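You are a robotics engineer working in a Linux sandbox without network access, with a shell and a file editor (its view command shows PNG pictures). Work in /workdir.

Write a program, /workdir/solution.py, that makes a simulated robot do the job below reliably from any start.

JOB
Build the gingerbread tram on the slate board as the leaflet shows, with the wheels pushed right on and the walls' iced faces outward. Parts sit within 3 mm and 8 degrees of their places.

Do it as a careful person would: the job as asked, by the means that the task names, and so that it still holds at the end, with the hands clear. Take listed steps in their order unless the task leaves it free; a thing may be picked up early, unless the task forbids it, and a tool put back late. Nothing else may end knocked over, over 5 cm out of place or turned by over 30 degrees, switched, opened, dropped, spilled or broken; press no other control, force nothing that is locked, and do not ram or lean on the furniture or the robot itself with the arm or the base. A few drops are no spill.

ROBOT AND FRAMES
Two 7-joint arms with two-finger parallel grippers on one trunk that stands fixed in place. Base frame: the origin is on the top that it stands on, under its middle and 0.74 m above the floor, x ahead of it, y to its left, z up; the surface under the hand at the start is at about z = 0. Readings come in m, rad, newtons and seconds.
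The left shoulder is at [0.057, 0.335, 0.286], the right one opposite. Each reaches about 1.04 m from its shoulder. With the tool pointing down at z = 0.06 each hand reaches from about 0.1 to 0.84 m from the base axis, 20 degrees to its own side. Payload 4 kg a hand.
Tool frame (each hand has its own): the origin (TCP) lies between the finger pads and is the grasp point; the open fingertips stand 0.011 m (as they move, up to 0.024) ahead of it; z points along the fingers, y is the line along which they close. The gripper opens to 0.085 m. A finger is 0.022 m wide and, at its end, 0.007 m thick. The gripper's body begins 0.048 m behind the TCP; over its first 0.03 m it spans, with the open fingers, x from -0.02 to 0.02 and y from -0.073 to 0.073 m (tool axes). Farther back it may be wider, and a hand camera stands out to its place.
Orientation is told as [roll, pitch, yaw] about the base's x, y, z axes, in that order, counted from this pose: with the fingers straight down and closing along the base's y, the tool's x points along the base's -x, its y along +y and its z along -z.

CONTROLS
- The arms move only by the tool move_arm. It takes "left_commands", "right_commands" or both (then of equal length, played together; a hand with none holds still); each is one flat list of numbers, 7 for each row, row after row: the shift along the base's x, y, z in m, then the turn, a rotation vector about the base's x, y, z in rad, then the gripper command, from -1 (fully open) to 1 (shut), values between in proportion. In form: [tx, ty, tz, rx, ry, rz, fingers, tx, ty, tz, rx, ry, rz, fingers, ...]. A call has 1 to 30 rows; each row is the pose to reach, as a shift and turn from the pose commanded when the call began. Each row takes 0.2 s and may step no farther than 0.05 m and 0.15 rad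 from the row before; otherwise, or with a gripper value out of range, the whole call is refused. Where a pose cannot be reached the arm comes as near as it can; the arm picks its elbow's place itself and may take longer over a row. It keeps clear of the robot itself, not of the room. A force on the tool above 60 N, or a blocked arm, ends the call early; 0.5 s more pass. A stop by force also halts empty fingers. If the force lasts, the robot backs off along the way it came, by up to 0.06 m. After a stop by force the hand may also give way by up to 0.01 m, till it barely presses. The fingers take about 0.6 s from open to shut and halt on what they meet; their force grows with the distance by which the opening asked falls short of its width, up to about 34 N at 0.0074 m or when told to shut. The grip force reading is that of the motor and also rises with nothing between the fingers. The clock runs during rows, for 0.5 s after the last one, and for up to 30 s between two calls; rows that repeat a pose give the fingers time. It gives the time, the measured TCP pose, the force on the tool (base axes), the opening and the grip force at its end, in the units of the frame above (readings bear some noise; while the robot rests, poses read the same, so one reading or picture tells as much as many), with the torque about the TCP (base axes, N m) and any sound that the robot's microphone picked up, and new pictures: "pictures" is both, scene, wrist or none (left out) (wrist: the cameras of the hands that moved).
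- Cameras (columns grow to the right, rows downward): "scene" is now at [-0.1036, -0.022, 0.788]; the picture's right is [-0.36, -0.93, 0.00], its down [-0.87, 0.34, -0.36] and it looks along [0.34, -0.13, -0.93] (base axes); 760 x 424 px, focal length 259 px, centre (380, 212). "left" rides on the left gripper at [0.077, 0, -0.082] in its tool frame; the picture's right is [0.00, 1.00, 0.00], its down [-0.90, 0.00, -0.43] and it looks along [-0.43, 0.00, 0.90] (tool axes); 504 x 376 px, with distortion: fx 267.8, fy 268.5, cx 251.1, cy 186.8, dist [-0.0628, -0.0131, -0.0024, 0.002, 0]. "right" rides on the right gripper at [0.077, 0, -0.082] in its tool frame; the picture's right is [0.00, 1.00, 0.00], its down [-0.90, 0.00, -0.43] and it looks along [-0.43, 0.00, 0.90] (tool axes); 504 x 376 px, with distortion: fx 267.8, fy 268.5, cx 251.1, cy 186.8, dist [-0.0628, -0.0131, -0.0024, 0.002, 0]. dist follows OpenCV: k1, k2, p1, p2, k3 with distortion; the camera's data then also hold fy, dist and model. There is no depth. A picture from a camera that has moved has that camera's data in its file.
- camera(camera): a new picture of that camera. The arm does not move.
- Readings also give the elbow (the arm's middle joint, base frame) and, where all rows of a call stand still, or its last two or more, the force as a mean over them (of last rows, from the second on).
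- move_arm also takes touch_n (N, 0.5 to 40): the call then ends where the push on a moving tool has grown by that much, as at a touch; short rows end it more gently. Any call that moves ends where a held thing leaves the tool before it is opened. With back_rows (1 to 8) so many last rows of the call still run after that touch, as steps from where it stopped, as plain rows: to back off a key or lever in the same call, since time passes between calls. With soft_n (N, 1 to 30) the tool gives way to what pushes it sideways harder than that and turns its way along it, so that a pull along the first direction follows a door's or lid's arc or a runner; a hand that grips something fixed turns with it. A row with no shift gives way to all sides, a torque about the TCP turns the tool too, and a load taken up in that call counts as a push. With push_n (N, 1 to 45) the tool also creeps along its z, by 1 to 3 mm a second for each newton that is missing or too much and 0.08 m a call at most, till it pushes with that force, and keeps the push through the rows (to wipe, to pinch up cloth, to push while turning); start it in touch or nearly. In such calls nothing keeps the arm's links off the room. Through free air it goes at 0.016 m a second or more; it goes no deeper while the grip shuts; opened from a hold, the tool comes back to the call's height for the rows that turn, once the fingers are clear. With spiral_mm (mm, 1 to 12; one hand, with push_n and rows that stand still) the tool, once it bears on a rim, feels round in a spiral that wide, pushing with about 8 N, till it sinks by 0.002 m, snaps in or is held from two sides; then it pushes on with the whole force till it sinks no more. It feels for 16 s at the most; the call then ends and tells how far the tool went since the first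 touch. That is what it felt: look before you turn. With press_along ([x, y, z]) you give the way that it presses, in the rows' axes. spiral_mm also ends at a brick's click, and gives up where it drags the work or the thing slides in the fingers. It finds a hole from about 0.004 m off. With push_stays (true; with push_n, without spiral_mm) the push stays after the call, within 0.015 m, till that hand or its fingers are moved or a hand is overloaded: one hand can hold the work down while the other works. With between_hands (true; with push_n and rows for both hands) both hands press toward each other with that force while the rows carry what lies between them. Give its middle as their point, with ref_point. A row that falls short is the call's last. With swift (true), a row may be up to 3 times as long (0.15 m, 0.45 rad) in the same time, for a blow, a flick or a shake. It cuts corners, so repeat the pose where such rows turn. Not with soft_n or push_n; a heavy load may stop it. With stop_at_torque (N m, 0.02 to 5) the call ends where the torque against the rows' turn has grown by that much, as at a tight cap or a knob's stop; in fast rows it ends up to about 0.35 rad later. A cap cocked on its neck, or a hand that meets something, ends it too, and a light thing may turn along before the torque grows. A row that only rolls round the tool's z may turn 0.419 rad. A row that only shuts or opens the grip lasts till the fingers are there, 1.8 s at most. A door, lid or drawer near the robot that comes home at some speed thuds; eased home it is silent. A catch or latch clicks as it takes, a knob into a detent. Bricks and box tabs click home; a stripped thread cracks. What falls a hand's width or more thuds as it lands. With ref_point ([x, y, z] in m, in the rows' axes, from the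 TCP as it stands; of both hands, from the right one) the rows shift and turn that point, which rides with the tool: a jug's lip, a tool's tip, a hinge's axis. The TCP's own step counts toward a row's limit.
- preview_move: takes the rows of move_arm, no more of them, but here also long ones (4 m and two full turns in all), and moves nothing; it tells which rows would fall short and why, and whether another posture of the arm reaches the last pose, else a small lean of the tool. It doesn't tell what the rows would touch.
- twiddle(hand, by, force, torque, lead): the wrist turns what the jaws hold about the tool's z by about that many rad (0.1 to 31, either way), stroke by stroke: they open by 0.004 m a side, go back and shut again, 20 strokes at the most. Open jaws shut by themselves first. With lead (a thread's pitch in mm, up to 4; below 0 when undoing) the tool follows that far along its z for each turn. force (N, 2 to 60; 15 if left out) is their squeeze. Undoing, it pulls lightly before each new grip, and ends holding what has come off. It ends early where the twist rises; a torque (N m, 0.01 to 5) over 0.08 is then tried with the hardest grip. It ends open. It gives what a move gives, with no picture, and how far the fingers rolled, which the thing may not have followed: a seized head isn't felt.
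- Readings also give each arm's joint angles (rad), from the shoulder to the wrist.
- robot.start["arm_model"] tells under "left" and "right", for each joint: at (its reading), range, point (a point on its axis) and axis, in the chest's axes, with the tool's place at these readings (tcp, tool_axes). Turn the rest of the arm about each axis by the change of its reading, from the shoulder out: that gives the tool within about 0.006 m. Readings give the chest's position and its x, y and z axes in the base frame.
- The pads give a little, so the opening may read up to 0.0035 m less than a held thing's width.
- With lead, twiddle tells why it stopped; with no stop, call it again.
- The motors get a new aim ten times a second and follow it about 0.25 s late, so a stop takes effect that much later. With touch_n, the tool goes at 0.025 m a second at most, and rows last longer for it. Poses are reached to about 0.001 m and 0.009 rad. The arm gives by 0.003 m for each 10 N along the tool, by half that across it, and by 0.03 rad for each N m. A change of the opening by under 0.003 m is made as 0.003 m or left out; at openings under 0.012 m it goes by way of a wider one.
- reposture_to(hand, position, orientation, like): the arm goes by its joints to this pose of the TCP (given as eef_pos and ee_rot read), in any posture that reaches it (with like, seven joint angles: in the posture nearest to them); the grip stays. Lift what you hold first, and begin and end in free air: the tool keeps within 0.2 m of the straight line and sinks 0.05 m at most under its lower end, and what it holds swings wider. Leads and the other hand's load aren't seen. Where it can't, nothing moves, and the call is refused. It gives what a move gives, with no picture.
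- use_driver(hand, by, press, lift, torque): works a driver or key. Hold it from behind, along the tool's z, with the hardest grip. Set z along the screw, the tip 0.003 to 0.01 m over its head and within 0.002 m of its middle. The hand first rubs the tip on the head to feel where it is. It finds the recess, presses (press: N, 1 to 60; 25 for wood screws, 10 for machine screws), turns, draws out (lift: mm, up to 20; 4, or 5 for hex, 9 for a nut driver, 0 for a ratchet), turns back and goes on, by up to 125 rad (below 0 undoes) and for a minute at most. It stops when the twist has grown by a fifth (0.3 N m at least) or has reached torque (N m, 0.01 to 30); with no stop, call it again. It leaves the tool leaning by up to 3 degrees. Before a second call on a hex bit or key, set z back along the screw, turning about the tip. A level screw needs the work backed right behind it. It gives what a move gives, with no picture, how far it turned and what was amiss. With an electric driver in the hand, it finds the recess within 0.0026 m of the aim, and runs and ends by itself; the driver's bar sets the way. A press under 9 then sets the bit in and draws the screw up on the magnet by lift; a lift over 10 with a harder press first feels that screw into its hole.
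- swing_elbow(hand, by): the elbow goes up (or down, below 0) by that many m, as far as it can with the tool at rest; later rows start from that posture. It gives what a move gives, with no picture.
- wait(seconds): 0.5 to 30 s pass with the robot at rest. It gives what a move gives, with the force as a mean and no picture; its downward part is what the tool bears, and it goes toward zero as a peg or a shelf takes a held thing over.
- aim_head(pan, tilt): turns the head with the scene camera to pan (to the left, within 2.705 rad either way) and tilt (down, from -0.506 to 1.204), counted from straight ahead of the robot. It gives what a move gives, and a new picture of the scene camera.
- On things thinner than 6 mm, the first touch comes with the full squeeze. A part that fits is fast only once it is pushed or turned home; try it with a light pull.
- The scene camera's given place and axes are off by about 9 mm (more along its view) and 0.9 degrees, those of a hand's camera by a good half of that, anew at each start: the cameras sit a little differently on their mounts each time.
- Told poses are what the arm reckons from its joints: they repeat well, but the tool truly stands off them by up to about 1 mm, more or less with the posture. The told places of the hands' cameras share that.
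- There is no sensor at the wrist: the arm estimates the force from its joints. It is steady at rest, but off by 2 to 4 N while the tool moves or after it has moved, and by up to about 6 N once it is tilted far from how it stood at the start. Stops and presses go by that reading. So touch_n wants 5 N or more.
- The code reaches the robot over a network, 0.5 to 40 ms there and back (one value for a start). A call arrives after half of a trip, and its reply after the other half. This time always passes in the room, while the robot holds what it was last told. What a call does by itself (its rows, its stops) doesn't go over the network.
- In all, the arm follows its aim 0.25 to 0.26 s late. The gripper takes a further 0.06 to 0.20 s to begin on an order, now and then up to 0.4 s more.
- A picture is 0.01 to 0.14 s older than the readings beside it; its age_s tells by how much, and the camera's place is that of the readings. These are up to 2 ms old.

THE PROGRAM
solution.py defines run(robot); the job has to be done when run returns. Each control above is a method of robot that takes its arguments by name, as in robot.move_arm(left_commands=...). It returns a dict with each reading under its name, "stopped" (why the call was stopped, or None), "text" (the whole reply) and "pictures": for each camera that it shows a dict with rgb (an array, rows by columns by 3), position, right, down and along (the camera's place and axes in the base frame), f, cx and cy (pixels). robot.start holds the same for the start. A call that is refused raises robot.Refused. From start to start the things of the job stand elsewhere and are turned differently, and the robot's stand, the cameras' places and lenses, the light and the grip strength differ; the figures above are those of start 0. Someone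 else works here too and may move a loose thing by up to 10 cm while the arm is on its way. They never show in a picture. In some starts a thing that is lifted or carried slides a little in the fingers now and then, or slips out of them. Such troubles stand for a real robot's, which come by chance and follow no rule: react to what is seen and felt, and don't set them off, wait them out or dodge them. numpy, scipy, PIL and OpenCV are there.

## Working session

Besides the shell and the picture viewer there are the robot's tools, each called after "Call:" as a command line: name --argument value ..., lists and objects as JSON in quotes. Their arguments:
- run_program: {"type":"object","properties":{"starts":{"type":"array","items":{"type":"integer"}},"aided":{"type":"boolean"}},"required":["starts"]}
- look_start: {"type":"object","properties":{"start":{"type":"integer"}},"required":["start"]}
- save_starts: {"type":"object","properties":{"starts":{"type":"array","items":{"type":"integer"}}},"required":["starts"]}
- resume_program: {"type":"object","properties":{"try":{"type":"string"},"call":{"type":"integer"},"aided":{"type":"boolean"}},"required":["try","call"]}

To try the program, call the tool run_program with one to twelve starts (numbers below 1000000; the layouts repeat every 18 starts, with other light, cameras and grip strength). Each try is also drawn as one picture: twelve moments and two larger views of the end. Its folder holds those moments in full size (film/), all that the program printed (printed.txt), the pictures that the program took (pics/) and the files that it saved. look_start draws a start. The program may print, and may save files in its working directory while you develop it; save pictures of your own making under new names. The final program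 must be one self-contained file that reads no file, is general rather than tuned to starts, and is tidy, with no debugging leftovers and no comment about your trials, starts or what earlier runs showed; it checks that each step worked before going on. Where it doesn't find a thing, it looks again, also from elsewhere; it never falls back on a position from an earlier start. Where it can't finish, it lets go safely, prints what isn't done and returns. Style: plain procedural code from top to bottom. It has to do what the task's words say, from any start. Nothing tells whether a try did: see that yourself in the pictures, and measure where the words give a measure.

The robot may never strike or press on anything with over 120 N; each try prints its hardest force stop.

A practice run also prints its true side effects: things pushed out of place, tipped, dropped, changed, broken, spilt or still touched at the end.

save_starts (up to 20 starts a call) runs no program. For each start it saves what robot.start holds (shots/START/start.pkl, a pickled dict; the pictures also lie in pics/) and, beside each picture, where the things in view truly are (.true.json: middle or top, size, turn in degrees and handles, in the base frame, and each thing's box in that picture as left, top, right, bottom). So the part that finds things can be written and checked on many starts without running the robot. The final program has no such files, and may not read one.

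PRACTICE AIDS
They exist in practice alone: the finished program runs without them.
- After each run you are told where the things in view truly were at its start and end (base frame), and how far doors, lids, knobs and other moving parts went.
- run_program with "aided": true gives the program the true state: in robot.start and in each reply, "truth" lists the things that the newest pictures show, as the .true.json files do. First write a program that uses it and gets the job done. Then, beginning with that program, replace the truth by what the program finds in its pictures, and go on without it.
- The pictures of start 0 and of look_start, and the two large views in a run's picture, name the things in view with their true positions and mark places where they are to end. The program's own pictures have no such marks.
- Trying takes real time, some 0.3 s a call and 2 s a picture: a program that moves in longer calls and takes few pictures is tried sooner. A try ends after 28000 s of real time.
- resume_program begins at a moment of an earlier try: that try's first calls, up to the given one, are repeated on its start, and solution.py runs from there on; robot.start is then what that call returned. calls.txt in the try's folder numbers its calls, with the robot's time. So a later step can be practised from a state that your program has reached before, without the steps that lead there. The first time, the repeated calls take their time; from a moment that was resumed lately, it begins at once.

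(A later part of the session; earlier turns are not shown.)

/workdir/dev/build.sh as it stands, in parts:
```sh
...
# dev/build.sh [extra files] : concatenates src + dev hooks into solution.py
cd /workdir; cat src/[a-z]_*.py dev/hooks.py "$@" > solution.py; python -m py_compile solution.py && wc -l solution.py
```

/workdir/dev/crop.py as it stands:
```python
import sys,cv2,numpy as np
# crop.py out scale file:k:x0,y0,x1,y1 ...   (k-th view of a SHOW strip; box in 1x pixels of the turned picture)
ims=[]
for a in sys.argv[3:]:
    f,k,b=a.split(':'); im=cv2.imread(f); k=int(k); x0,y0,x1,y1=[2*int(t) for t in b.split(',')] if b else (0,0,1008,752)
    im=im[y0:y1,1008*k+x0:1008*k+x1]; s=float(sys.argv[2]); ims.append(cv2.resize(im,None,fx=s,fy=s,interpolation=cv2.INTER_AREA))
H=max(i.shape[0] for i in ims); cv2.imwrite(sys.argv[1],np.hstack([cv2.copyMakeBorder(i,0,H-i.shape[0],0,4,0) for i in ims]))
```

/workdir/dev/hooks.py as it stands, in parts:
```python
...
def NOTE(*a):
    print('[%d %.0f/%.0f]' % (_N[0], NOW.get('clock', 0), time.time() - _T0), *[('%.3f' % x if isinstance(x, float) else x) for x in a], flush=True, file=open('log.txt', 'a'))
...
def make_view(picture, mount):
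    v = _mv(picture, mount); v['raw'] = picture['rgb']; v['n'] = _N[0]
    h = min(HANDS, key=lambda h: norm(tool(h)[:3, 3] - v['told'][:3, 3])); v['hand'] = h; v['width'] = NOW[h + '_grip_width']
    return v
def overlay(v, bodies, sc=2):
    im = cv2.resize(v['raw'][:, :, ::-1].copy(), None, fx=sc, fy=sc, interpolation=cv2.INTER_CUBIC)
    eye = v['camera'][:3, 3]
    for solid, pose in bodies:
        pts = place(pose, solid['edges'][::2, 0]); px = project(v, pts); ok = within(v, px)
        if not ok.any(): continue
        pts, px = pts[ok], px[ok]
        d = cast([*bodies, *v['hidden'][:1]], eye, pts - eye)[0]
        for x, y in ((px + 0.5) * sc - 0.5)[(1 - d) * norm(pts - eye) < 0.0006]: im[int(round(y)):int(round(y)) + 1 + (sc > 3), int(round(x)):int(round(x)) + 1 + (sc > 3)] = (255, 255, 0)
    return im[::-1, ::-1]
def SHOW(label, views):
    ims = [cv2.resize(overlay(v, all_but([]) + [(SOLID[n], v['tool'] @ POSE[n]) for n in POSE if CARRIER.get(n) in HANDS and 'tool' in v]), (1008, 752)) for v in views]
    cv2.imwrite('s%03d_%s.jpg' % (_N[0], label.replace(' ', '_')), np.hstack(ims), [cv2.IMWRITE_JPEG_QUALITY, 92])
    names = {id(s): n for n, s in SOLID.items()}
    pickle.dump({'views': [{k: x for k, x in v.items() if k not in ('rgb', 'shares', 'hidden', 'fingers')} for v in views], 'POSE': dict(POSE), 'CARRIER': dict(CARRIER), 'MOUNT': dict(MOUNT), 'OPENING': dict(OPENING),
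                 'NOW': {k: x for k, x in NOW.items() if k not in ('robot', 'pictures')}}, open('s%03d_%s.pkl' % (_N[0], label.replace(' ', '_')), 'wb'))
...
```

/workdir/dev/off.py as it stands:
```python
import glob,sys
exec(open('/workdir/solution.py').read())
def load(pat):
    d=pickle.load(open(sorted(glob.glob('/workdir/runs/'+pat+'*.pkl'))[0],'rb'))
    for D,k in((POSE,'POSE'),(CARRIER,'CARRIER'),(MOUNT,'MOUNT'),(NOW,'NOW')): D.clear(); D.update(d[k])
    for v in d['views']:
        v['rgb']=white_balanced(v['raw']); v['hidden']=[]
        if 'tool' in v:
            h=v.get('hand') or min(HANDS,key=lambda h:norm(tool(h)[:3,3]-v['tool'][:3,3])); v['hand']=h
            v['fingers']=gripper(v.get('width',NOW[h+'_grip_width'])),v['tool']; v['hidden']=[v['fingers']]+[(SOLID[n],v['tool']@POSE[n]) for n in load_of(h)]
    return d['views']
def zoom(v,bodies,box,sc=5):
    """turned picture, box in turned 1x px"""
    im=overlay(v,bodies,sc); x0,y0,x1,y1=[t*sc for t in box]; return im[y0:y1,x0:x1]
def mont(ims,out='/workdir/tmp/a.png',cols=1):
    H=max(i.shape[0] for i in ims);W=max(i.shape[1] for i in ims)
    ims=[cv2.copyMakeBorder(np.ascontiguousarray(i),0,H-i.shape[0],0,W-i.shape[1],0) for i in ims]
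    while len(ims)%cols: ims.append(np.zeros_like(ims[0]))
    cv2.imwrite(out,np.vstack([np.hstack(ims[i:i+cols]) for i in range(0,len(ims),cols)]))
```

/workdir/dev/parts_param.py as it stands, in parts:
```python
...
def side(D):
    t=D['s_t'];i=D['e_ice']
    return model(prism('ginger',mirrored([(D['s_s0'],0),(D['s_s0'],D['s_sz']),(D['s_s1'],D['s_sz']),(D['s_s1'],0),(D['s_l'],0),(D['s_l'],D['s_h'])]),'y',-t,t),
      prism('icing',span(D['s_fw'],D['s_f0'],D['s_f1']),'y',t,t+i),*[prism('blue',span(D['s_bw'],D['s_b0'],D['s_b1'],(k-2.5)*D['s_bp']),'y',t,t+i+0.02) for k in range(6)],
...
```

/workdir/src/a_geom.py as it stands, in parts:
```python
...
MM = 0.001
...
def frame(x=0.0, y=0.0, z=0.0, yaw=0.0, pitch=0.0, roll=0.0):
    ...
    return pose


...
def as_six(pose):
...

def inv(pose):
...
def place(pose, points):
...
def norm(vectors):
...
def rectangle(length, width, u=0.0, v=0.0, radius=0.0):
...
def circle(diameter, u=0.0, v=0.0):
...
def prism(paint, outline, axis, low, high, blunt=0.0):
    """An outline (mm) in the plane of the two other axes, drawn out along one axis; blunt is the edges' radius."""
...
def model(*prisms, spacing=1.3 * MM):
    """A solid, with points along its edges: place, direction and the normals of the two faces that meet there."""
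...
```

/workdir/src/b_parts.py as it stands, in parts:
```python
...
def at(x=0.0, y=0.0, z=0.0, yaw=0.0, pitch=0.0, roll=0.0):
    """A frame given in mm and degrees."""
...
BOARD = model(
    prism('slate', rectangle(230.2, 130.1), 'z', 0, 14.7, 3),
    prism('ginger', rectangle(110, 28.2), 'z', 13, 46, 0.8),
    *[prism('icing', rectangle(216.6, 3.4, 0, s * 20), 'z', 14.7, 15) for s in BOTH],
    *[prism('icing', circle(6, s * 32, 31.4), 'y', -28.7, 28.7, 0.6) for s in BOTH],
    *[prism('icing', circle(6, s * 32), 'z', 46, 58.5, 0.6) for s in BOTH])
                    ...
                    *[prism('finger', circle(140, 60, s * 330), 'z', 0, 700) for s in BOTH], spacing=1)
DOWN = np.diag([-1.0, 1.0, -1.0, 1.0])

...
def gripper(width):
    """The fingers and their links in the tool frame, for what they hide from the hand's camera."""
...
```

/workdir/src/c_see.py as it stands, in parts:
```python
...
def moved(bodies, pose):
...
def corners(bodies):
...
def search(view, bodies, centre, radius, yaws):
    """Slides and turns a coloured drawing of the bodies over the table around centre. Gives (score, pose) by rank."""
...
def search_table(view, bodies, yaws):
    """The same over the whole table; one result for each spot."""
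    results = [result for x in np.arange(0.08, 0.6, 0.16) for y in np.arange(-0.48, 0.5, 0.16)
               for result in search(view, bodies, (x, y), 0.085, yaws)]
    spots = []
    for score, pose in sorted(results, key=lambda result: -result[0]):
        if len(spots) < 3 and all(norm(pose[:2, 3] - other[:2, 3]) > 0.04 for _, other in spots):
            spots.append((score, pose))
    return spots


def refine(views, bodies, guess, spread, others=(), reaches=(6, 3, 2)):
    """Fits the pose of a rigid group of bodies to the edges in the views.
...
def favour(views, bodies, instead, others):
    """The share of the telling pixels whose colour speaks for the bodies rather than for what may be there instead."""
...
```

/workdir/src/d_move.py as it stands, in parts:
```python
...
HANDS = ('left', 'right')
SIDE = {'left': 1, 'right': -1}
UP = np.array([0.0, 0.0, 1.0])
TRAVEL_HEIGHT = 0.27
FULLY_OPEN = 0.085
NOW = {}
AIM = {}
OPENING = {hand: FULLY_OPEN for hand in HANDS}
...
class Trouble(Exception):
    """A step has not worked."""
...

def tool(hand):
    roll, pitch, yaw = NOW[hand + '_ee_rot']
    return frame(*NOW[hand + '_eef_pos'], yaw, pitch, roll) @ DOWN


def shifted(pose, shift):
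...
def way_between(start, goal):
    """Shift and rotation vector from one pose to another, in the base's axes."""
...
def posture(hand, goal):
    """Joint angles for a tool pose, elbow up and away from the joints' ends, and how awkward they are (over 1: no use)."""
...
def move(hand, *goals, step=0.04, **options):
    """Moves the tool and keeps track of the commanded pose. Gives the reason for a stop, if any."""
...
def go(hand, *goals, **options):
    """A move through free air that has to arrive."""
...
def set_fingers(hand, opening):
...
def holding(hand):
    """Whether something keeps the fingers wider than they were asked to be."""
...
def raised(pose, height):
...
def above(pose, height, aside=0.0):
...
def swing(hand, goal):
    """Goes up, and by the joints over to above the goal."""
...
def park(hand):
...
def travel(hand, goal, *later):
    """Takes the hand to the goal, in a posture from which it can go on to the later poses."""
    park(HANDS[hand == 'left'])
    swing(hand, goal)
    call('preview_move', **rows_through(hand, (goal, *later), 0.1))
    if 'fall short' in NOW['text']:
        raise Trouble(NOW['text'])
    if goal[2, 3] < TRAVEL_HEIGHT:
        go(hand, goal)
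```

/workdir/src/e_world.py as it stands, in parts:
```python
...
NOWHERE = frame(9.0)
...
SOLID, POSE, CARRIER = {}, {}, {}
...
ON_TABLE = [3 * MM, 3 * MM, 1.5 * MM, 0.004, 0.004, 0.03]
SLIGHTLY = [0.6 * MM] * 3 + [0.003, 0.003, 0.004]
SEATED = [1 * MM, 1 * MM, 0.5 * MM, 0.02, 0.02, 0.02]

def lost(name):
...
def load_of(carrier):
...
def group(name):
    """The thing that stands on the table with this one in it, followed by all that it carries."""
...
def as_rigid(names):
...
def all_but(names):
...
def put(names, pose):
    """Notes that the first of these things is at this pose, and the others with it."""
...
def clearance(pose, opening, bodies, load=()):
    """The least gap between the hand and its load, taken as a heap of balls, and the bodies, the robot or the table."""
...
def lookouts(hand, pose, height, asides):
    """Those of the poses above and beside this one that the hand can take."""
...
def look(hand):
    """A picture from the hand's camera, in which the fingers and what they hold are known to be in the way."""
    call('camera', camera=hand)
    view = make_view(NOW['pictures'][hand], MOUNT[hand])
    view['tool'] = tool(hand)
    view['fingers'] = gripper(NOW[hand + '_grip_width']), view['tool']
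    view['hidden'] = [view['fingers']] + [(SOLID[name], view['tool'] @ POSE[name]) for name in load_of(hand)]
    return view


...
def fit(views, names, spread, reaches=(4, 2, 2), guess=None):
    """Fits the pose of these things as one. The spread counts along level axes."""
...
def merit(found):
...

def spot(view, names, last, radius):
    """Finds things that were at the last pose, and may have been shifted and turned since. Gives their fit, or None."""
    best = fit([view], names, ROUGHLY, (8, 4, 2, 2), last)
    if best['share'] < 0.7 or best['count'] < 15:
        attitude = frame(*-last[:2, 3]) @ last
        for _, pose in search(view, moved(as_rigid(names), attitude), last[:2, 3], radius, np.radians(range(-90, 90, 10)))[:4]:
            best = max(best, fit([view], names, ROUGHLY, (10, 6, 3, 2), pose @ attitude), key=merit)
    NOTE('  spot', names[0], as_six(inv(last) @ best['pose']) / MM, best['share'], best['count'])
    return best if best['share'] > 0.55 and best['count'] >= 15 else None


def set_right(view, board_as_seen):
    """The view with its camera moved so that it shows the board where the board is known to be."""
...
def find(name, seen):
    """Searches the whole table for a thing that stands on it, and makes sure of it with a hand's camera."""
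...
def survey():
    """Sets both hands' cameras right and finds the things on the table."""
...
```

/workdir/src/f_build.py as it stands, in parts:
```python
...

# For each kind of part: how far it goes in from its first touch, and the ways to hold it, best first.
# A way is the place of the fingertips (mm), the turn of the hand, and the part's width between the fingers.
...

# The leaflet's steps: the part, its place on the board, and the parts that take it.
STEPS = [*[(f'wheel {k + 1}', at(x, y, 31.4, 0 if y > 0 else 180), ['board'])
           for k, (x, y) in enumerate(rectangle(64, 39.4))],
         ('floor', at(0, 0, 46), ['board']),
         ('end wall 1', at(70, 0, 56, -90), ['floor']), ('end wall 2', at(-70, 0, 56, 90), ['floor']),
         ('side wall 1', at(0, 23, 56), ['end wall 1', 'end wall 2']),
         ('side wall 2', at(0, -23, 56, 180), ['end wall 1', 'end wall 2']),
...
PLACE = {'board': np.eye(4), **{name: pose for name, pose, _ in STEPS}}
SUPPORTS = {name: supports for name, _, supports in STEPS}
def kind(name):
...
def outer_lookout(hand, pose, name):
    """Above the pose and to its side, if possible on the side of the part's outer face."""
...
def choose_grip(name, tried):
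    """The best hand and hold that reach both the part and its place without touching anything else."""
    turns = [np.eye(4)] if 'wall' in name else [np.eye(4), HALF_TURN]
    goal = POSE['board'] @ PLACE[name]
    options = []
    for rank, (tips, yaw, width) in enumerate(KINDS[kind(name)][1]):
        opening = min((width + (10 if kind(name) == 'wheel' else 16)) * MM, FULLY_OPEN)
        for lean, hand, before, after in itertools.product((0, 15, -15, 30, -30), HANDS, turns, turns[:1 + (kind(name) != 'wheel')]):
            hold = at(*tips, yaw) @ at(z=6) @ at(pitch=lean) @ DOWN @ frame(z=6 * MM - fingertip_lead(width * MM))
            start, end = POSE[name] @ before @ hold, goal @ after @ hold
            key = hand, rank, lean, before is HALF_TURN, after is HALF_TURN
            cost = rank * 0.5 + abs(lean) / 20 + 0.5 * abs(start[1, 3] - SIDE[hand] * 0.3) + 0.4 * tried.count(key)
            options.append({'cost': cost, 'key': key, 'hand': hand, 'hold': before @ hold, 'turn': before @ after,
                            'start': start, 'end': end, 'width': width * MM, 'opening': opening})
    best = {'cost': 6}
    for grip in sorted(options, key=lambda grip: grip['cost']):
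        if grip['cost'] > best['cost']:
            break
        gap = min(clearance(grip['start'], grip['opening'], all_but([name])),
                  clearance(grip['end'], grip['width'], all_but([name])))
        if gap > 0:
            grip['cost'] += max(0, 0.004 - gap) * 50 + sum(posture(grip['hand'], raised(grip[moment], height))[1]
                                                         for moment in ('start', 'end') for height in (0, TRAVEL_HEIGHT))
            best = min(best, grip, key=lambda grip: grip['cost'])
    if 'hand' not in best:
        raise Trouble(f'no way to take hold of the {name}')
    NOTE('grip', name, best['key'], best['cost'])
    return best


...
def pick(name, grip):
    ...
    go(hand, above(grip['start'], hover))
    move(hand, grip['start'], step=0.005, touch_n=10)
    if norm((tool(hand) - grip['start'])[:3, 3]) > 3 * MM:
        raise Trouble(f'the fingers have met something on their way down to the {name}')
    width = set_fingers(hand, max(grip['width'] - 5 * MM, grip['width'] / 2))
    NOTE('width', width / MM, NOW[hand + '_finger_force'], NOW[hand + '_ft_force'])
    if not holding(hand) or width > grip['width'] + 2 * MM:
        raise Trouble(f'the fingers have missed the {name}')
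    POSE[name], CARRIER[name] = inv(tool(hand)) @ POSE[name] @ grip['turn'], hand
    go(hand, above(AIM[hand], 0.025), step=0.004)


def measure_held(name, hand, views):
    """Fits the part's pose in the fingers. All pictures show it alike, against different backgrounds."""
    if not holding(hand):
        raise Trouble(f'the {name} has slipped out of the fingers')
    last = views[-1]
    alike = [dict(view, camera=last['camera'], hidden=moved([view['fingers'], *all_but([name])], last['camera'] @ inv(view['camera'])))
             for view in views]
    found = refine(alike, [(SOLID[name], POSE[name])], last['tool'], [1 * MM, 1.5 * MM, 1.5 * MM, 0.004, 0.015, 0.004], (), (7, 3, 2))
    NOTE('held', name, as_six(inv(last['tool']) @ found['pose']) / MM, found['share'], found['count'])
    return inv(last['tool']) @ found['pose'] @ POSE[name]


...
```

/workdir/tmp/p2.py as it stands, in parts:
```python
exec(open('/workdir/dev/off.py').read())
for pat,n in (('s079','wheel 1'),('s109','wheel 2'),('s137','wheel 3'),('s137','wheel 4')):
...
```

View /workdir/tmp/a.png

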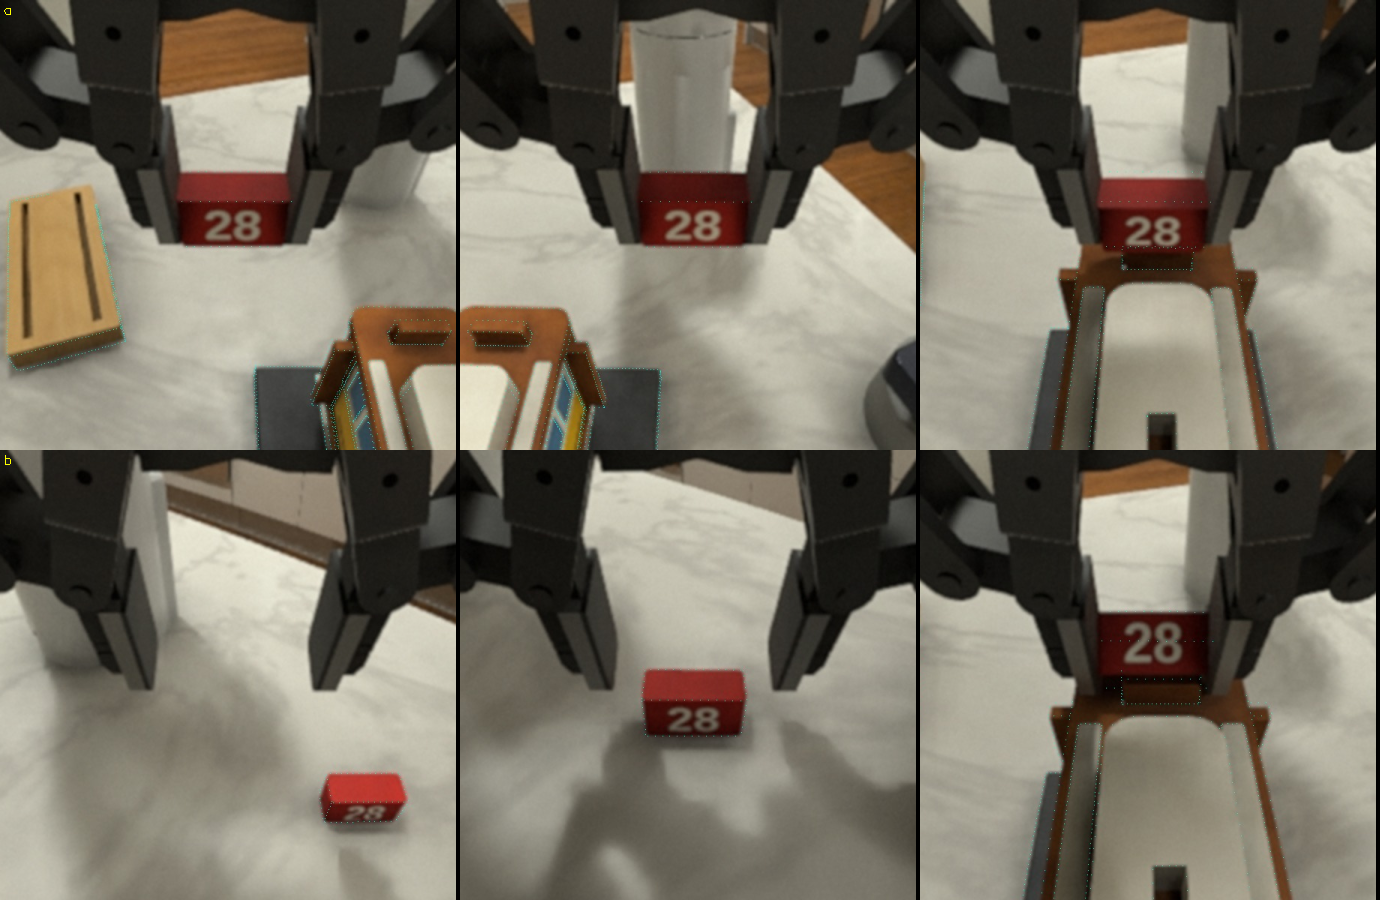

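```bash
cd /workdir; cat > tmp/h1.py <<'E'
exec(open('/workdir/dev/off.py').read())
for r in sys.argv[1:]:
  fs=sorted(glob.glob(f'/workdir/runs/{r}*/s*_p[li]*.pkl'),key=lambda f:int(f.split('/')[-1][1:].split('_')[0]))
  for f in fs:
    b=f.split('/')[-1][:-4].split('_',1)[1]; name,what=b.rsplit('_',1); name=name.replace('_',' ')
    if what!='place': continue
    V=load(f[len('/workdir/runs/'):-4]); o=''
    for v in V:
        g=refine([dict(v,hidden=[v['fingers']])],[(SOLID[name],POSE[name])],v['tool'],[2*MM,1*MM,3*MM,.004,.05,.004],all_but([name]),(10,5,3,2))
        x=as_six(inv(v['tool'])@g['pose'])/MM; o+=' | %4.1f %4.1f %4.1f %3.0f (%.2f)'%(*x[:3],x[4],g['share'])
    print('%-12s'%name,o)
E
python tmp/h1.py 021 023
```

```text
wheel 1       | -0.7  0.2  0.9   1 (0.94) | -0.4  0.5  0.7   5 (0.94) | -0.5 -0.0  0.2  15 (0.90)
wheel 2       | -0.6  0.1  0.3   5 (0.93) | -0.8 -0.2  0.3   1 (0.94) | -0.4 -0.0  0.2  11 (0.85)
wheel 3       | -0.2  0.1  0.1  -5 (0.95) | -0.0  0.0 -0.1   0 (0.91) | -0.2  0.0  0.0  10 (0.84)
wheel 4       |  0.2 -0.2  0.3  -1 (0.90) |  0.2  0.4  0.5  -7 (0.95) | -0.1  0.0 -0.0   3 (0.84)
floor         |  0.1 -0.1 -0.3  -2 (0.75) |  0.1  0.1  0.1  -1 (0.77) |  0.0  0.1  0.0  -1 (0.82)
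end wall 1    |  0.2  0.1 -0.2   2 (0.87) | -0.1  0.2 -0.0   2 (0.89) | -0.2 -0.0  0.2   3 (0.89)
end wall 2    |  0.4 -0.1  0.5   2 (0.88) |  0.1 -0.1  0.0   2 (0.88) | -0.2  0.0  0.2   3 (0.88)
side wall 1   | -1.0 -0.4  6.0   4 (0.99) |  0.2  0.5 -1.9  -2 (0.93) |  0.6  0.3 -0.2   8 (0.89)
side wall 2   | -1.9  0.3  5.4  21 (0.86) | -2.4 -1.0 12.4  17 (0.88) |  0.8  0.2 -0.1 -19 (0.73)
roof          |  0.1  0.1 -0.5   6 (0.78) | -0.1 -0.0 -0.1  -2 (0.76) | -0.0  0.0 -0.1   1 (0.78)
sign 1        |  0.1  0.0  0.1   6 (0.70) |  0.1  0.0  0.5  -0 (0.64) | -0.6 -0.0  0.8 -10 (0.61)
sign 1        |  0.1  0.0 -0.0  13 (0.79) | -0.2 -0.0 -0.1  -3 (0.68) | -0.6 -0.0  0.7  -7 (0.79)
sign 2        |  0.1  0.0  0.4   7 (0.82) |  0.1  0.0  0.1   6 (0.81) | -0.3 -0.0  0.2   5 (0.79)
sign 2        |  0.4  0.0  0.3  -4 (0.74) |  0.2  0.0  0.3  -4 (0.71) |  0.0  0.0  0.1 -10 (0.55)
pantograph    |  0.0  0.1 -0.2  -3 (1.00) | -0.1  0.1  0.3   0 (1.00) |  0.1  0.0 -0.1  -3 (1.00)
wheel 1       | -0.9  0.1  0.9   4 (0.95) | -0.8  0.2  0.5   8 (0.92) | -0.5  0.0  0.2  22 (0.92)
wheel 2       | -0.4  0.0  0.3  19 (0.91) | -0.6  0.3  1.1   4 (0.94) | -0.6 -0.0  0.2  22 (0.84)
wheel 3       | -0.2  0.1  0.4   7 (0.94) | -0.2  0.2  0.0  11 (0.92) | -0.7  0.0  0.4  16 (0.80)
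wheel 4       |  0.2  0.0 -0.2   1 (0.91) |  0.1 -0.1 -0.1  -9 (0.96) |  0.3 -0.0 -0.5   8 (0.81)
floor         |  0.2 -0.5  0.1   4 (0.66) |  0.1  0.1  0.1  -4 (0.61) |  0.5  0.1  0.1 -13 (0.56)
end wall 1    | -0.2  0.2  0.6   2 (0.84) |  0.2 -0.2  1.1   4 (0.84) | -0.2 -0.0  0.2   4 (0.85)
end wall 2    | -0.0 -0.1  0.0   4 (0.76) |  0.2 -0.1 -0.0   3 (0.85) | -0.2  0.0  0.2   3 (0.82)
side wall 1   | -2.4  0.0  4.6 110 (0.98) | -1.8  0.1  0.6 107 (0.92) | -0.2  0.1 -0.1  -2 (0.40)
side wall 2   |  1.5 -0.9 18.8 -65 (0.85) |  0.6 -0.9 12.9 -34 (0.66) |  0.0 -0.3 -0.1 -10 (0.82)
side wall 2   |  1.5  1.0 19.8 -72 (0.85) | -3.9  1.3 19.0  20 (0.88) |  0.7 -0.1 -2.1   9 (0.94)
roof          |  0.2  0.3  0.4  -0 (0.81) |  0.1  0.2  0.2  -1 (0.81) |  0.4 -0.0 -0.1  -1 (0.78)
sign 1        |  0.8  0.0 -0.4 -14 (0.94) |  0.3  0.0  0.1   5 (0.58) | -0.1 -0.0  0.1  -3 (0.48)
sign 2        | -0.1  0.0  0.3   0 (0.97) | -0.2  0.0  0.3  -2 (0.68) |  1.4  0.0  1.2  -6 (0.96)
```

```bash
cd /workdir; f=$(ls runs/023_start3/*side_wall_1_place.jpg); g=runs/021_start15/s274_side_wall_1_place.jpg; python dev/crop.py tmp/a.png 1 $f:{0,1,2}:200,0,310,376 $g:{0,1,2}:200,0,310,376
```

```text
(no output)
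```

View /workdir/tmp/a.png

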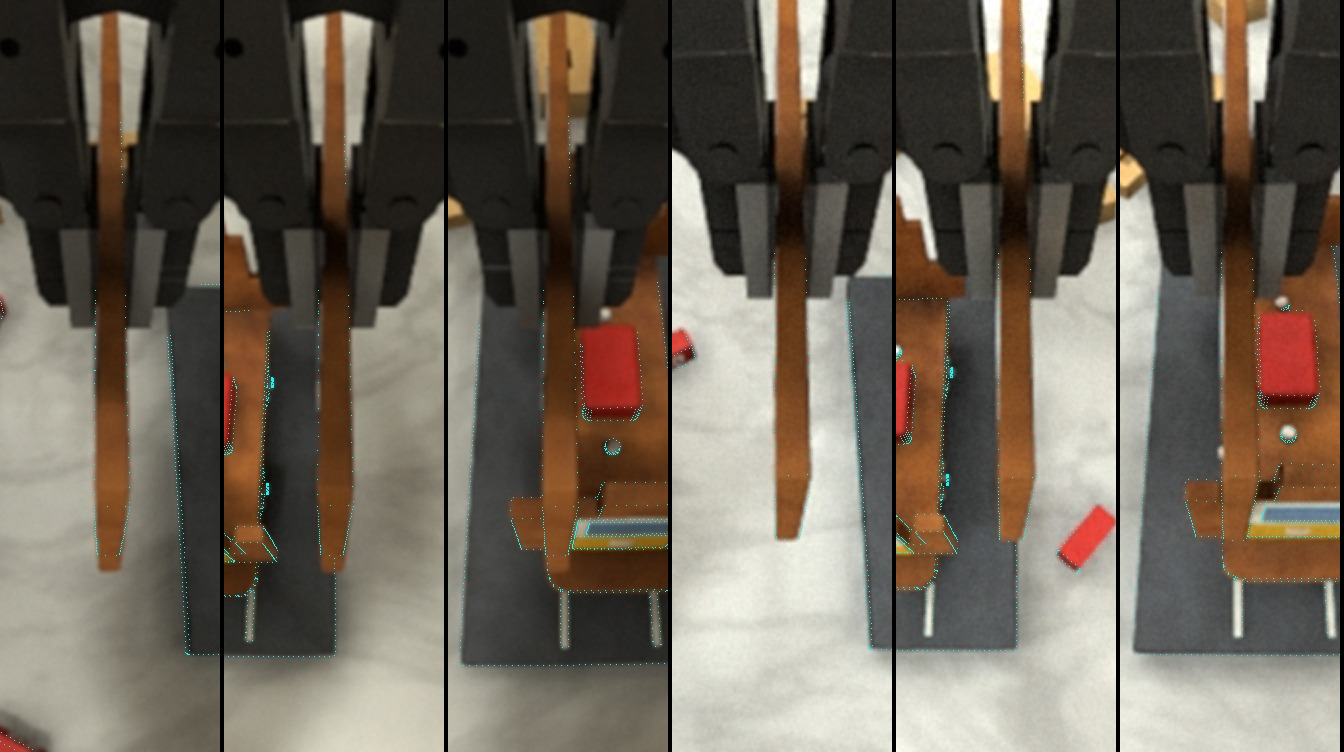

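```bash
cd /workdir
python - <<'E'
p='src/b_parts.py'; s=open(p).read()
s=s.replace('''DOWN = np.diag''','''WRIST = model(prism('finger', circle(104), 'z', -320, -70), prism('finger', rectangle(70, 56, 72), 'z', -118, -60), spacing=1)
DOWN = np.diag''')
open(p,'w').write(s)

p='src/e_world.py'; s=open(p).read()
s=s.replace("SEATED = [","SHOVED = [4 * MM, 4 * MM, 0.4 * MM, 0.002, 0.002, 0.03]\nSEATED = [")
s=s.replace("""    view['fingers'] = gripper(NOW[hand + '_grip_width']), view['tool']
    view['hidden'] = [view['fingers']] + [(SOLID[name], view['tool'] @ POSE[name]) for name in load_of(hand)]
""","""    view['hidden'] = [(SOLID[name], tool(h) @ POSE[name]) for h in HANDS for name in load_of(h)]
    view['hidden'] += [(gripper(NOW[h + '_grip_width']), tool(h)) for h in HANDS] + [(WRIST, tool(other(hand)))]
""")
s=s.replace('''def spot(view''','''def shows(views, names, pose):
    """Whether the colours in the pictures bear out that these things are at this pose."""
    share = favour(views, moved(as_rigid(names), pose), [], all_but(names))
    NOTE('  shows', names[0], share)
    return share > 0.6


def spot(view''')
s=s.replace("""        for _, pose in search(view, moved(as_rigid(names), attitude), last[:2, 3], radius, np.radians(range(-90, 90, 10)))[:4]:""",
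"""        rest = dict(view, hidden=view['hidden'] + all_but(names))
        for _, pose in search(rest, moved(as_rigid(names), attitude), last[:2, 3], radius, np.radians(range(-90, 90, 10)))[:4]:""")
s=s.replace("return best if best['share'] > 0.55 and best['count'] >= 15 else None","return best if best['share'] > 0.5 and best['count'] >= 10 and shows([view], names, best['pose']) else None")
open(p,'w').write(s)

p='src/d_move.py'; s=open(p).read()
s=s.replace("def tool(hand):",'''def other(hand):
    return HANDS[hand == 'left']


def tool(hand):''').replace("park(HANDS[hand == 'left'])","park(other(hand))")
open(p,'w').write(s)

p='src/c_see.py'; s=open(p).read()
s=s.replace("for _, other in spots)","for _, known in spots)").replace("pose[:2, 3] - other[:2, 3]","pose[:2, 3] - known[:2, 3]")
open(p,'w').write(s)

p='src/f_build.py'; s=open(p).read()
a=s.index("def measure_held")
s=s[:a]+'''def thin(hand):
    """Whether the hand holds a flat part by its faces, so that its own camera sees only the edge."""
    return NOW[hand + '_grip_width'] < 9 * MM


def look_across(hand):
    """A picture of the hand's load over the tram, taken from the side by the other hand, if it can get there."""
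    watcher, centre = other(hand), tool(hand)
    if norm((tool(watcher) - centre)[:3, 3]) > 0.3:
        options = []
        for yaw in -SIDE[watcher] * np.radians(range(40, 141, 20)):
            pose = raised(frame(*centre[:3, 3], yaw) @ frame(-0.16, 0, 0.12, pitch=-0.35) @ DOWN, TRAVEL_HEIGHT)
            if clearance(pose, FULLY_OPEN, all_but([])) > 0.01:
                options.append((posture(watcher, pose)[1] + 2 * abs(pose[:3, 1] @ centre[:3, 1]) ** 2, pose))
        for _, pose in sorted(options, key=lambda option: option[0])[:3]:
            OPENING[watcher] = FULLY_OPEN
            try:
                swing(watcher, pose)
                break
            except Trouble as trouble:
                print(f'No picture from there: {trouble}')
        else:
            return []
    view = look(watcher)
    found = fit([view], group('board'), ON_TABLE, (6, 3, 2, 2))
    NOTE('across', as_six(inv(POSE['board']) @ found['pose']) / MM, found['share'], found['count'])
    return [set_right(view, found['pose'])] if found['share'] > 0.5 else []


def follow(name, hand, views):
    """Fits the part's pose in the fingers, where it may have slid or swung. False if it can't be made out."""
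    if not holding(hand):
        raise Trouble(f'the {name} has slipped out of the fingers')
    pads, part = views[0]['tool'], [(SOLID[name], POSE[name])]
    bare = [dict(view, hidden=[body for body in view['hidden'] if body[0] is not SOLID[name]]) for view in views]
    steady = refine(bare, part, pads, [0.6 * MM, 1.2 * MM, 0.6 * MM, 0.004, 0.01, 0.004], all_but([]), (4, 2, 2))
    best, least = steady, 1.15 * merit(steady)
    for depth, pitch in SLIDES[:0 if thin(hand) and len(views) == 1 else None]:
        if best['share'] > (0.9 if (depth, pitch) in SLIDES[:4] else 0.65):
            break
        slid = refine(bare, part, pads @ at(z=depth, pitch=pitch), [2.5 * MM, 0.7 * MM, 3 * MM, 0.004, 0.08, 0.004], all_but([]), (9, 4, 2, 2))
        if merit(slid) > max(least, merit(best)) and slid['share'] > 0.5:
            best = slid
    NOTE('held' if best is steady else 'SLID', name, as_six(inv(pads) @ best['pose']) / MM, best['share'], best['count'], steady['share'], len(views))
    POSE[name] = inv(pads) @ best['pose'] @ POSE[name]
    return best['share'] > 0.45 or thin(hand) and len(views) == 1


# ---------------------------------------------------------------- setting a part in

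def way_out(name):
    """The direction in which the part would come off the tram."""
    return POSE['board'][:3, :3] @ PLACE[name][:3, 1 if kind(name) == 'wheel' else 2]


def look_at_place(name, hand, clear):
    """Carries the part over the tram and takes pictures from both sides of its place."""
    tram = group('board')
    for _ in range(3):
        if lost('board'):
            find('board', [])
        board = POSE['board']
        home = board @ PLACE[name] @ inv(POSE[name])
        poses = lookouts(hand, shifted(home, way_out(name) * clear), 0.05, (0.085, -0.085))
        travel(hand, *poses, home)
        views = [look(hand)]
        follow(name, hand, views)
        found = spot(views[0], tram, board, 0.13)
        put(tram, found['pose'] if found else NOWHERE)
        if norm(corners([(BOARD, board)]) - corners([(BOARD, POSE['board'])])).max() < 15 * MM:
            for pose in poses[1:]:
                go(hand, pose)
                views.append(look(hand))
            put(tram, fit(views, tram, ON_TABLE)['pose'])
            return [set_right(view, fit([view], tram, SLIGHTLY, (2, 2))['pose']) for view in views]
        SHOW(name + ' no board', views)
    raise Trouble('the board does not stay in sight')


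def judge_place(name, views):
    """Where the part belongs, judged by the parts that take it."""
    supports = SUPPORTS[name]
    near = fit(views, supports, [0.5 * MM] * 3 + [0.004, 0.004, 0.008], (2, 2))
    NOTE('place', POSE['board'][:3, 3] / MM, as_six(inv(POSE[supports[0]]) @ near['pose']) / MM, near['share'], near['count'])
    return near['pose'] @ inv(PLACE[supports[0]]) @ PLACE[name]


def look_closely(name, hand, earlier):
    """Measures the tram and the part in the fingers anew. Gives the part's place, or None if either is unclear."""
    view, before = look(hand), POSE['board']
    found = fit([view], group('board'), SHOVED, (12, 6, 3, 2))
    if found['share'] < 0.5:
        SHOW(name + ' lost tram', [view])
        return None
    put(group('board'), found['pose'])
    earlier[:] = [set_right(old, before) for old in earlier]
    views = [view] + (look_across(hand) if thin(hand) else [])
    clear = follow(name, hand, views)
    SHOW(name + ' place', views)
    return judge_place(name, earlier + [view]) if clear else None


def line_up(hand, goal, tip, out):
    """The arm stops anywhere within its dead band, so it comes in anew till the part's tip is right over its place."""
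    for k in range(5):
        off = place(goal, tip) - place(tool(hand), tip)
        if k and norm(np.cross(off, out)) < (0.22 + 0.05 * k) * MM:
            break
        aim = shifted(goal, place(goal, tip) - goal[:3, 3] - tool(hand)[:3, :3] @ tip) if k else goal
        go(hand, shifted(aim, (2 * out + 1.5 * np.array([np.cos(2.4 * k), np.sin(2.4 * k), 0]) + UP) * MM), aim)


def at_distance(hand, home, out, distance):
    """The commanded pose, moved along the way out till it is so far from home."""
    return shifted(AIM[hand], out * (distance - (AIM[hand] - home)[:3, 3] @ out))


def push(hand, home, out, distance, force):
    """Pushes gently along the way in till the part is so far from home, or bears."""
    move(hand, at_distance(hand, home, out, distance), step=0.001, touch_n=force)
    NOTE('pushed', POSE['board'][:3, :3].T @ (tool(hand) - home)[:3, 3] / MM, NOW[hand + '_ft_force'])


def insert(name, hand):
    """Starts the part into its opening, makes sure by sight that it has caught, and pushes it home."""
    touch, catch, force = KINDS[kind(name)]['in']
    touch, catch = touch * MM, catch * MM
    earlier = look_at_place(name, hand, touch + 5 * MM)
    entry = above(shifted(judge_place(name, earlier) @ inv(POSE[name]), way_out(name) * (touch + 4 * MM)), 4 * MM)
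    go(hand, above(entry, 0.03), entry)
    for along, across in PECKS:
        goal = look_closely(name, hand, earlier)
        if goal is None:
            raise Trouble(f'the {name} and its place are not both to be seen')
        home, out = goal @ inv(POSE[name]), way_out(name)
        home = shifted(home, (along * np.cross(out, home[:3, 1]) + across * home[:3, 1]) * MM)
        tip = place(POSE[name], [0, 0, 0 if kind(name) == 'wheel' else SOLID[name]['low'][2]])
        line_up(hand, shifted(home, out * (touch + 3 * MM)), tip, out)
        push(hand, home, out, catch - 8 * MM, force)
        goal = look_closely(name, hand, earlier)
        off = None if goal is None else way_between(goal, tool(hand) @ POSE[name])
        NOTE('caught', name, (along, across), off is not None and (off[:3] @ out / MM, norm(np.cross(off[:3], out)) / MM, norm(off[3:])))
        if off is not None and off[:3] @ out < catch - 4.5 * MM and norm(np.cross(off[:3], out)) < 4 * MM and norm(off[3:]) < 0.12:
            push(hand, goal @ inv(POSE[name]), out, -2.5 * MM, force + 3)
            return
        go(hand, at_distance(hand, home, out, touch + 6 * MM), step=0.004)
    raise Trouble(f'the {name} does not go in')


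def release(hand):
    """Opens the fingers a little and lifts them off whatever they held."""
    for name in load_of(hand):
        POSE[name] = tool(hand) @ POSE[name] if holding(hand) else NOWHERE
        del CARRIER[name]
    set_fingers(hand, max(NOW[hand + '_grip_width'] + 9 * MM, 15 * MM))
    move(hand, above(AIM[hand], 0.05), step=0.015)


def check(name, hand):
    """Makes sure by sight that the part sits in its place."""
    park(other(hand))
    POSE[name], CARRIER[name] = POSE['board'] @ PLACE[name], 'board'
    go(hand, outer_lookout(hand, above(AIM[hand], -0.05), name))
    views = [look(hand)]
    put(group('board'), fit(views, group('board')[:-1], ON_TABLE)['pose'])
    POSE[name] = POSE['board'] @ PLACE[name]
    spread = [0.7 * MM, 3 * MM, 0.7 * MM] if kind(name) == 'wheel' else [0.7 * MM, 0.7 * MM, 3 * MM]
    found = fit(views, [name], spread + [0.03] * 3, (8, 4, 2))
    off = as_six(inv(POSE[name]) @ found['pose'])
    there = found['share'] > 0.3 and shows(views, [name], found['pose'])
    NOTE('CHECK', name, off / MM, found['share'], found['count'], there)
    SHOW(name + ' check', views)
    if not there or np.abs(off[:3]).max() > 3 * MM or norm(off[3:]) > 0.08:
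        POSE[name] = found['pose'] if there else NOWHERE
        del CARRIER[name]
        raise Trouble(f'the {name} does not sit in its place')


# ---------------------------------------------------------------- the job

def put_back(name, grip):
    """Sets the part down where it was taken."""
    hand, goal = grip['hand'], grip['from'] @ inv(POSE[name])
    travel(hand, above(goal, 0.03))
    move(hand, above(goal, -2 * MM), step=0.002, touch_n=8)
    release(hand)


def build(name):
    grip, tried = None, []
    for _ in range(8):
        try:
            if grip and not (load_of(grip['hand']) and holding(grip['hand'])):
                release(grip['hand'])
            elif grip and tried[-3:] == [grip['key']] * 3:
                put_back(name, grip)
            if CARRIER.get(name) not in HANDS:
                grip = None
                if lost(name):
                    find(group(name)[0], [])
                grip = choose_grip(name, tried)
                pick(name, grip)
            insert(name, grip['hand'])
            release(grip['hand'])
            check(name, grip['hand'])
            return
        except Trouble as trouble:
            print(f'Trying again: {trouble}')
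            NOTE('TROUBLE', name, trouble)
            if grip:
                SHOW(name + ' trouble', [look(grip['hand'])])
                tried.append(grip['key'])
            else:
                put(group(name), NOWHERE)
    if CARRIER.get(name) in HANDS:
        put_back(name, grip)
    raise Trouble(f'the {name} could not be set in')


def run(robot):
    NOW.update(robot.start, robot=robot)
    AIM.update({hand: tool(hand) for hand in HANDS})
    try:
        survey()
        for name, _, _ in STEPS:
            build(name)
    except Trouble as trouble:
        print(f'Stopping: {trouble}')
    for hand in HANDS:
        park(hand)
    missing = [name for name, _, _ in STEPS if CARRIER.get(name) != 'board']
    print('Not done: ' + ', '.join(missing) if missing else 'The tram is built.')
'''
a=s.index("# For each kind"); b=s.index("# The leaflet's steps")
s=s[:a]+'''# 'in': how far from home the part first touches the tram and where it has caught (mm), and the push that it needs (N).
# 'holds', best first: the place of the fingertips (mm), the turn of the hand, and the part's width between the fingers.
KINDS = {
    'wheel': {'in': (15, 15, 8), 'holds': [((0, 8.3, -5.5), -90, 28)]},
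    'floor': {'in': (13, 12, 14), 'holds': [((0, 0, 14), 90, 40), ((0, 0, 2.5), 0, 54), ((0, 0, 14), 0, 24)]},
    'end wall': {'in': (14, 14, 9), 'holds': [((0, 0, 38), -90, 74), ((0, 0, 48), 0, 6), ((0, 0, 48), 180, 6)]},
    'side wall': {'in': (60, 30, 9), 'holds': [((0, 0, 40), 0, 6), ((0, 0, 40), 180, 6)]},
    'roof': {'in': (16, 16, 9), 'holds': [((0, 0, 9), 0, 30)]},
    'sign': {'in': (10, 10, 8), 'holds': [((0, 0, 4), 90, 34), ((0, 0, 4), 0, 15)]},
    'pantograph': {'in': (13, 13, 8), 'holds': [((0, 0, 14), 0, 6)]}}

# Guesses at a slide in the fingers (mm down, degrees of swing), and shifts (mm) for a part that has missed its opening.
SLIDES = [(0, 0), (4, 0), (2, 7), (2, -7), (9, 0), (2, 15), (2, -15), (8, 10), (8, -10), (-5, 0), (2, 25), (2, -25)]
PECKS = [(0, 0), (0, 0), (1.2, 0), (-1.2, 0), (0, 1.1), (0, -1.1), (2.3, 0), (-2.3, 0)]

'''+s[b:]
s=s.replace("enumerate(KINDS[kind(name)][1])","enumerate(KINDS[kind(name)]['holds'])")
s=s.replace("    POSE[name], CARRIER[name] = inv(tool(hand)) @ POSE[name] @ grip['turn'], hand\n","    grip['from'] = POSE[name] @ grip['turn']\n    POSE[name], CARRIER[name] = inv(tool(hand)) @ grip['from'], hand\n")
open(p,'w').write(s)

p='dev/hooks.py'; s=open(p).read()
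s=s.replace("*v['hidden'][:1]]","*[b for b in v['hidden'] if b[0]['prisms'][0]['paint'] == 10]]")
s=s.replace("[(SOLID[n], v['tool'] @ POSE[n]) for n in POSE if CARRIER.get(n) in HANDS and 'tool' in v]","[(SOLID[n], tool(CARRIER[n]) @ POSE[n]) for n in POSE if CARRIER.get(n) in HANDS]")
s=s.replace("v['width'] = NOW[h + '_grip_width']","v['width'] = NOW[h + '_grip_width']; v['tools'] = {k: (tool(k), NOW[k + '_grip_width']) for k in HANDS}")
open(p,'w').write(s)
E
dev/build.sh; grep -n "other" src/a_geom.py src/c_see.py | head
```

```text
1297 solution.py
src/a_geom.py:81:    """An outline (mm) in the plane of the two other axes, drawn out along one axis; blunt is the edges' radius."""
src/a_geom.py:101:            for begin, span, other in lines[:3 if high - low > 2 * MM else 2]:
src/a_geom.py:104:                                    [*out, 0], other])[:, back] for i in range(count)]
src/a_geom.py:209:def match_edges(view, solid, pose, others, reach):
src/a_geom.py:229:    depth, paint, shade = (a.reshape(5, -1) for a in cast([(solid, pose), *others], eye, np.vstack([points - eye, *beside])))
src/c_see.py:89:def refine(views, bodies, guess, spread, others=(), reaches=(6, 3, 2)):
src/c_see.py:97:        matches = [(view, own, match_edges(view, *group[k], [*group[:k], *group[k + 1:], *others, *view['hidden']], reach))
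src/c_see.py:113:def favour(views, bodies, instead, others):
src/c_see.py:122:            drawings = [cast([*some, *others, *view['hidden']], view['camera'][:3, 3], rays) for some in (bodies, instead)]
```

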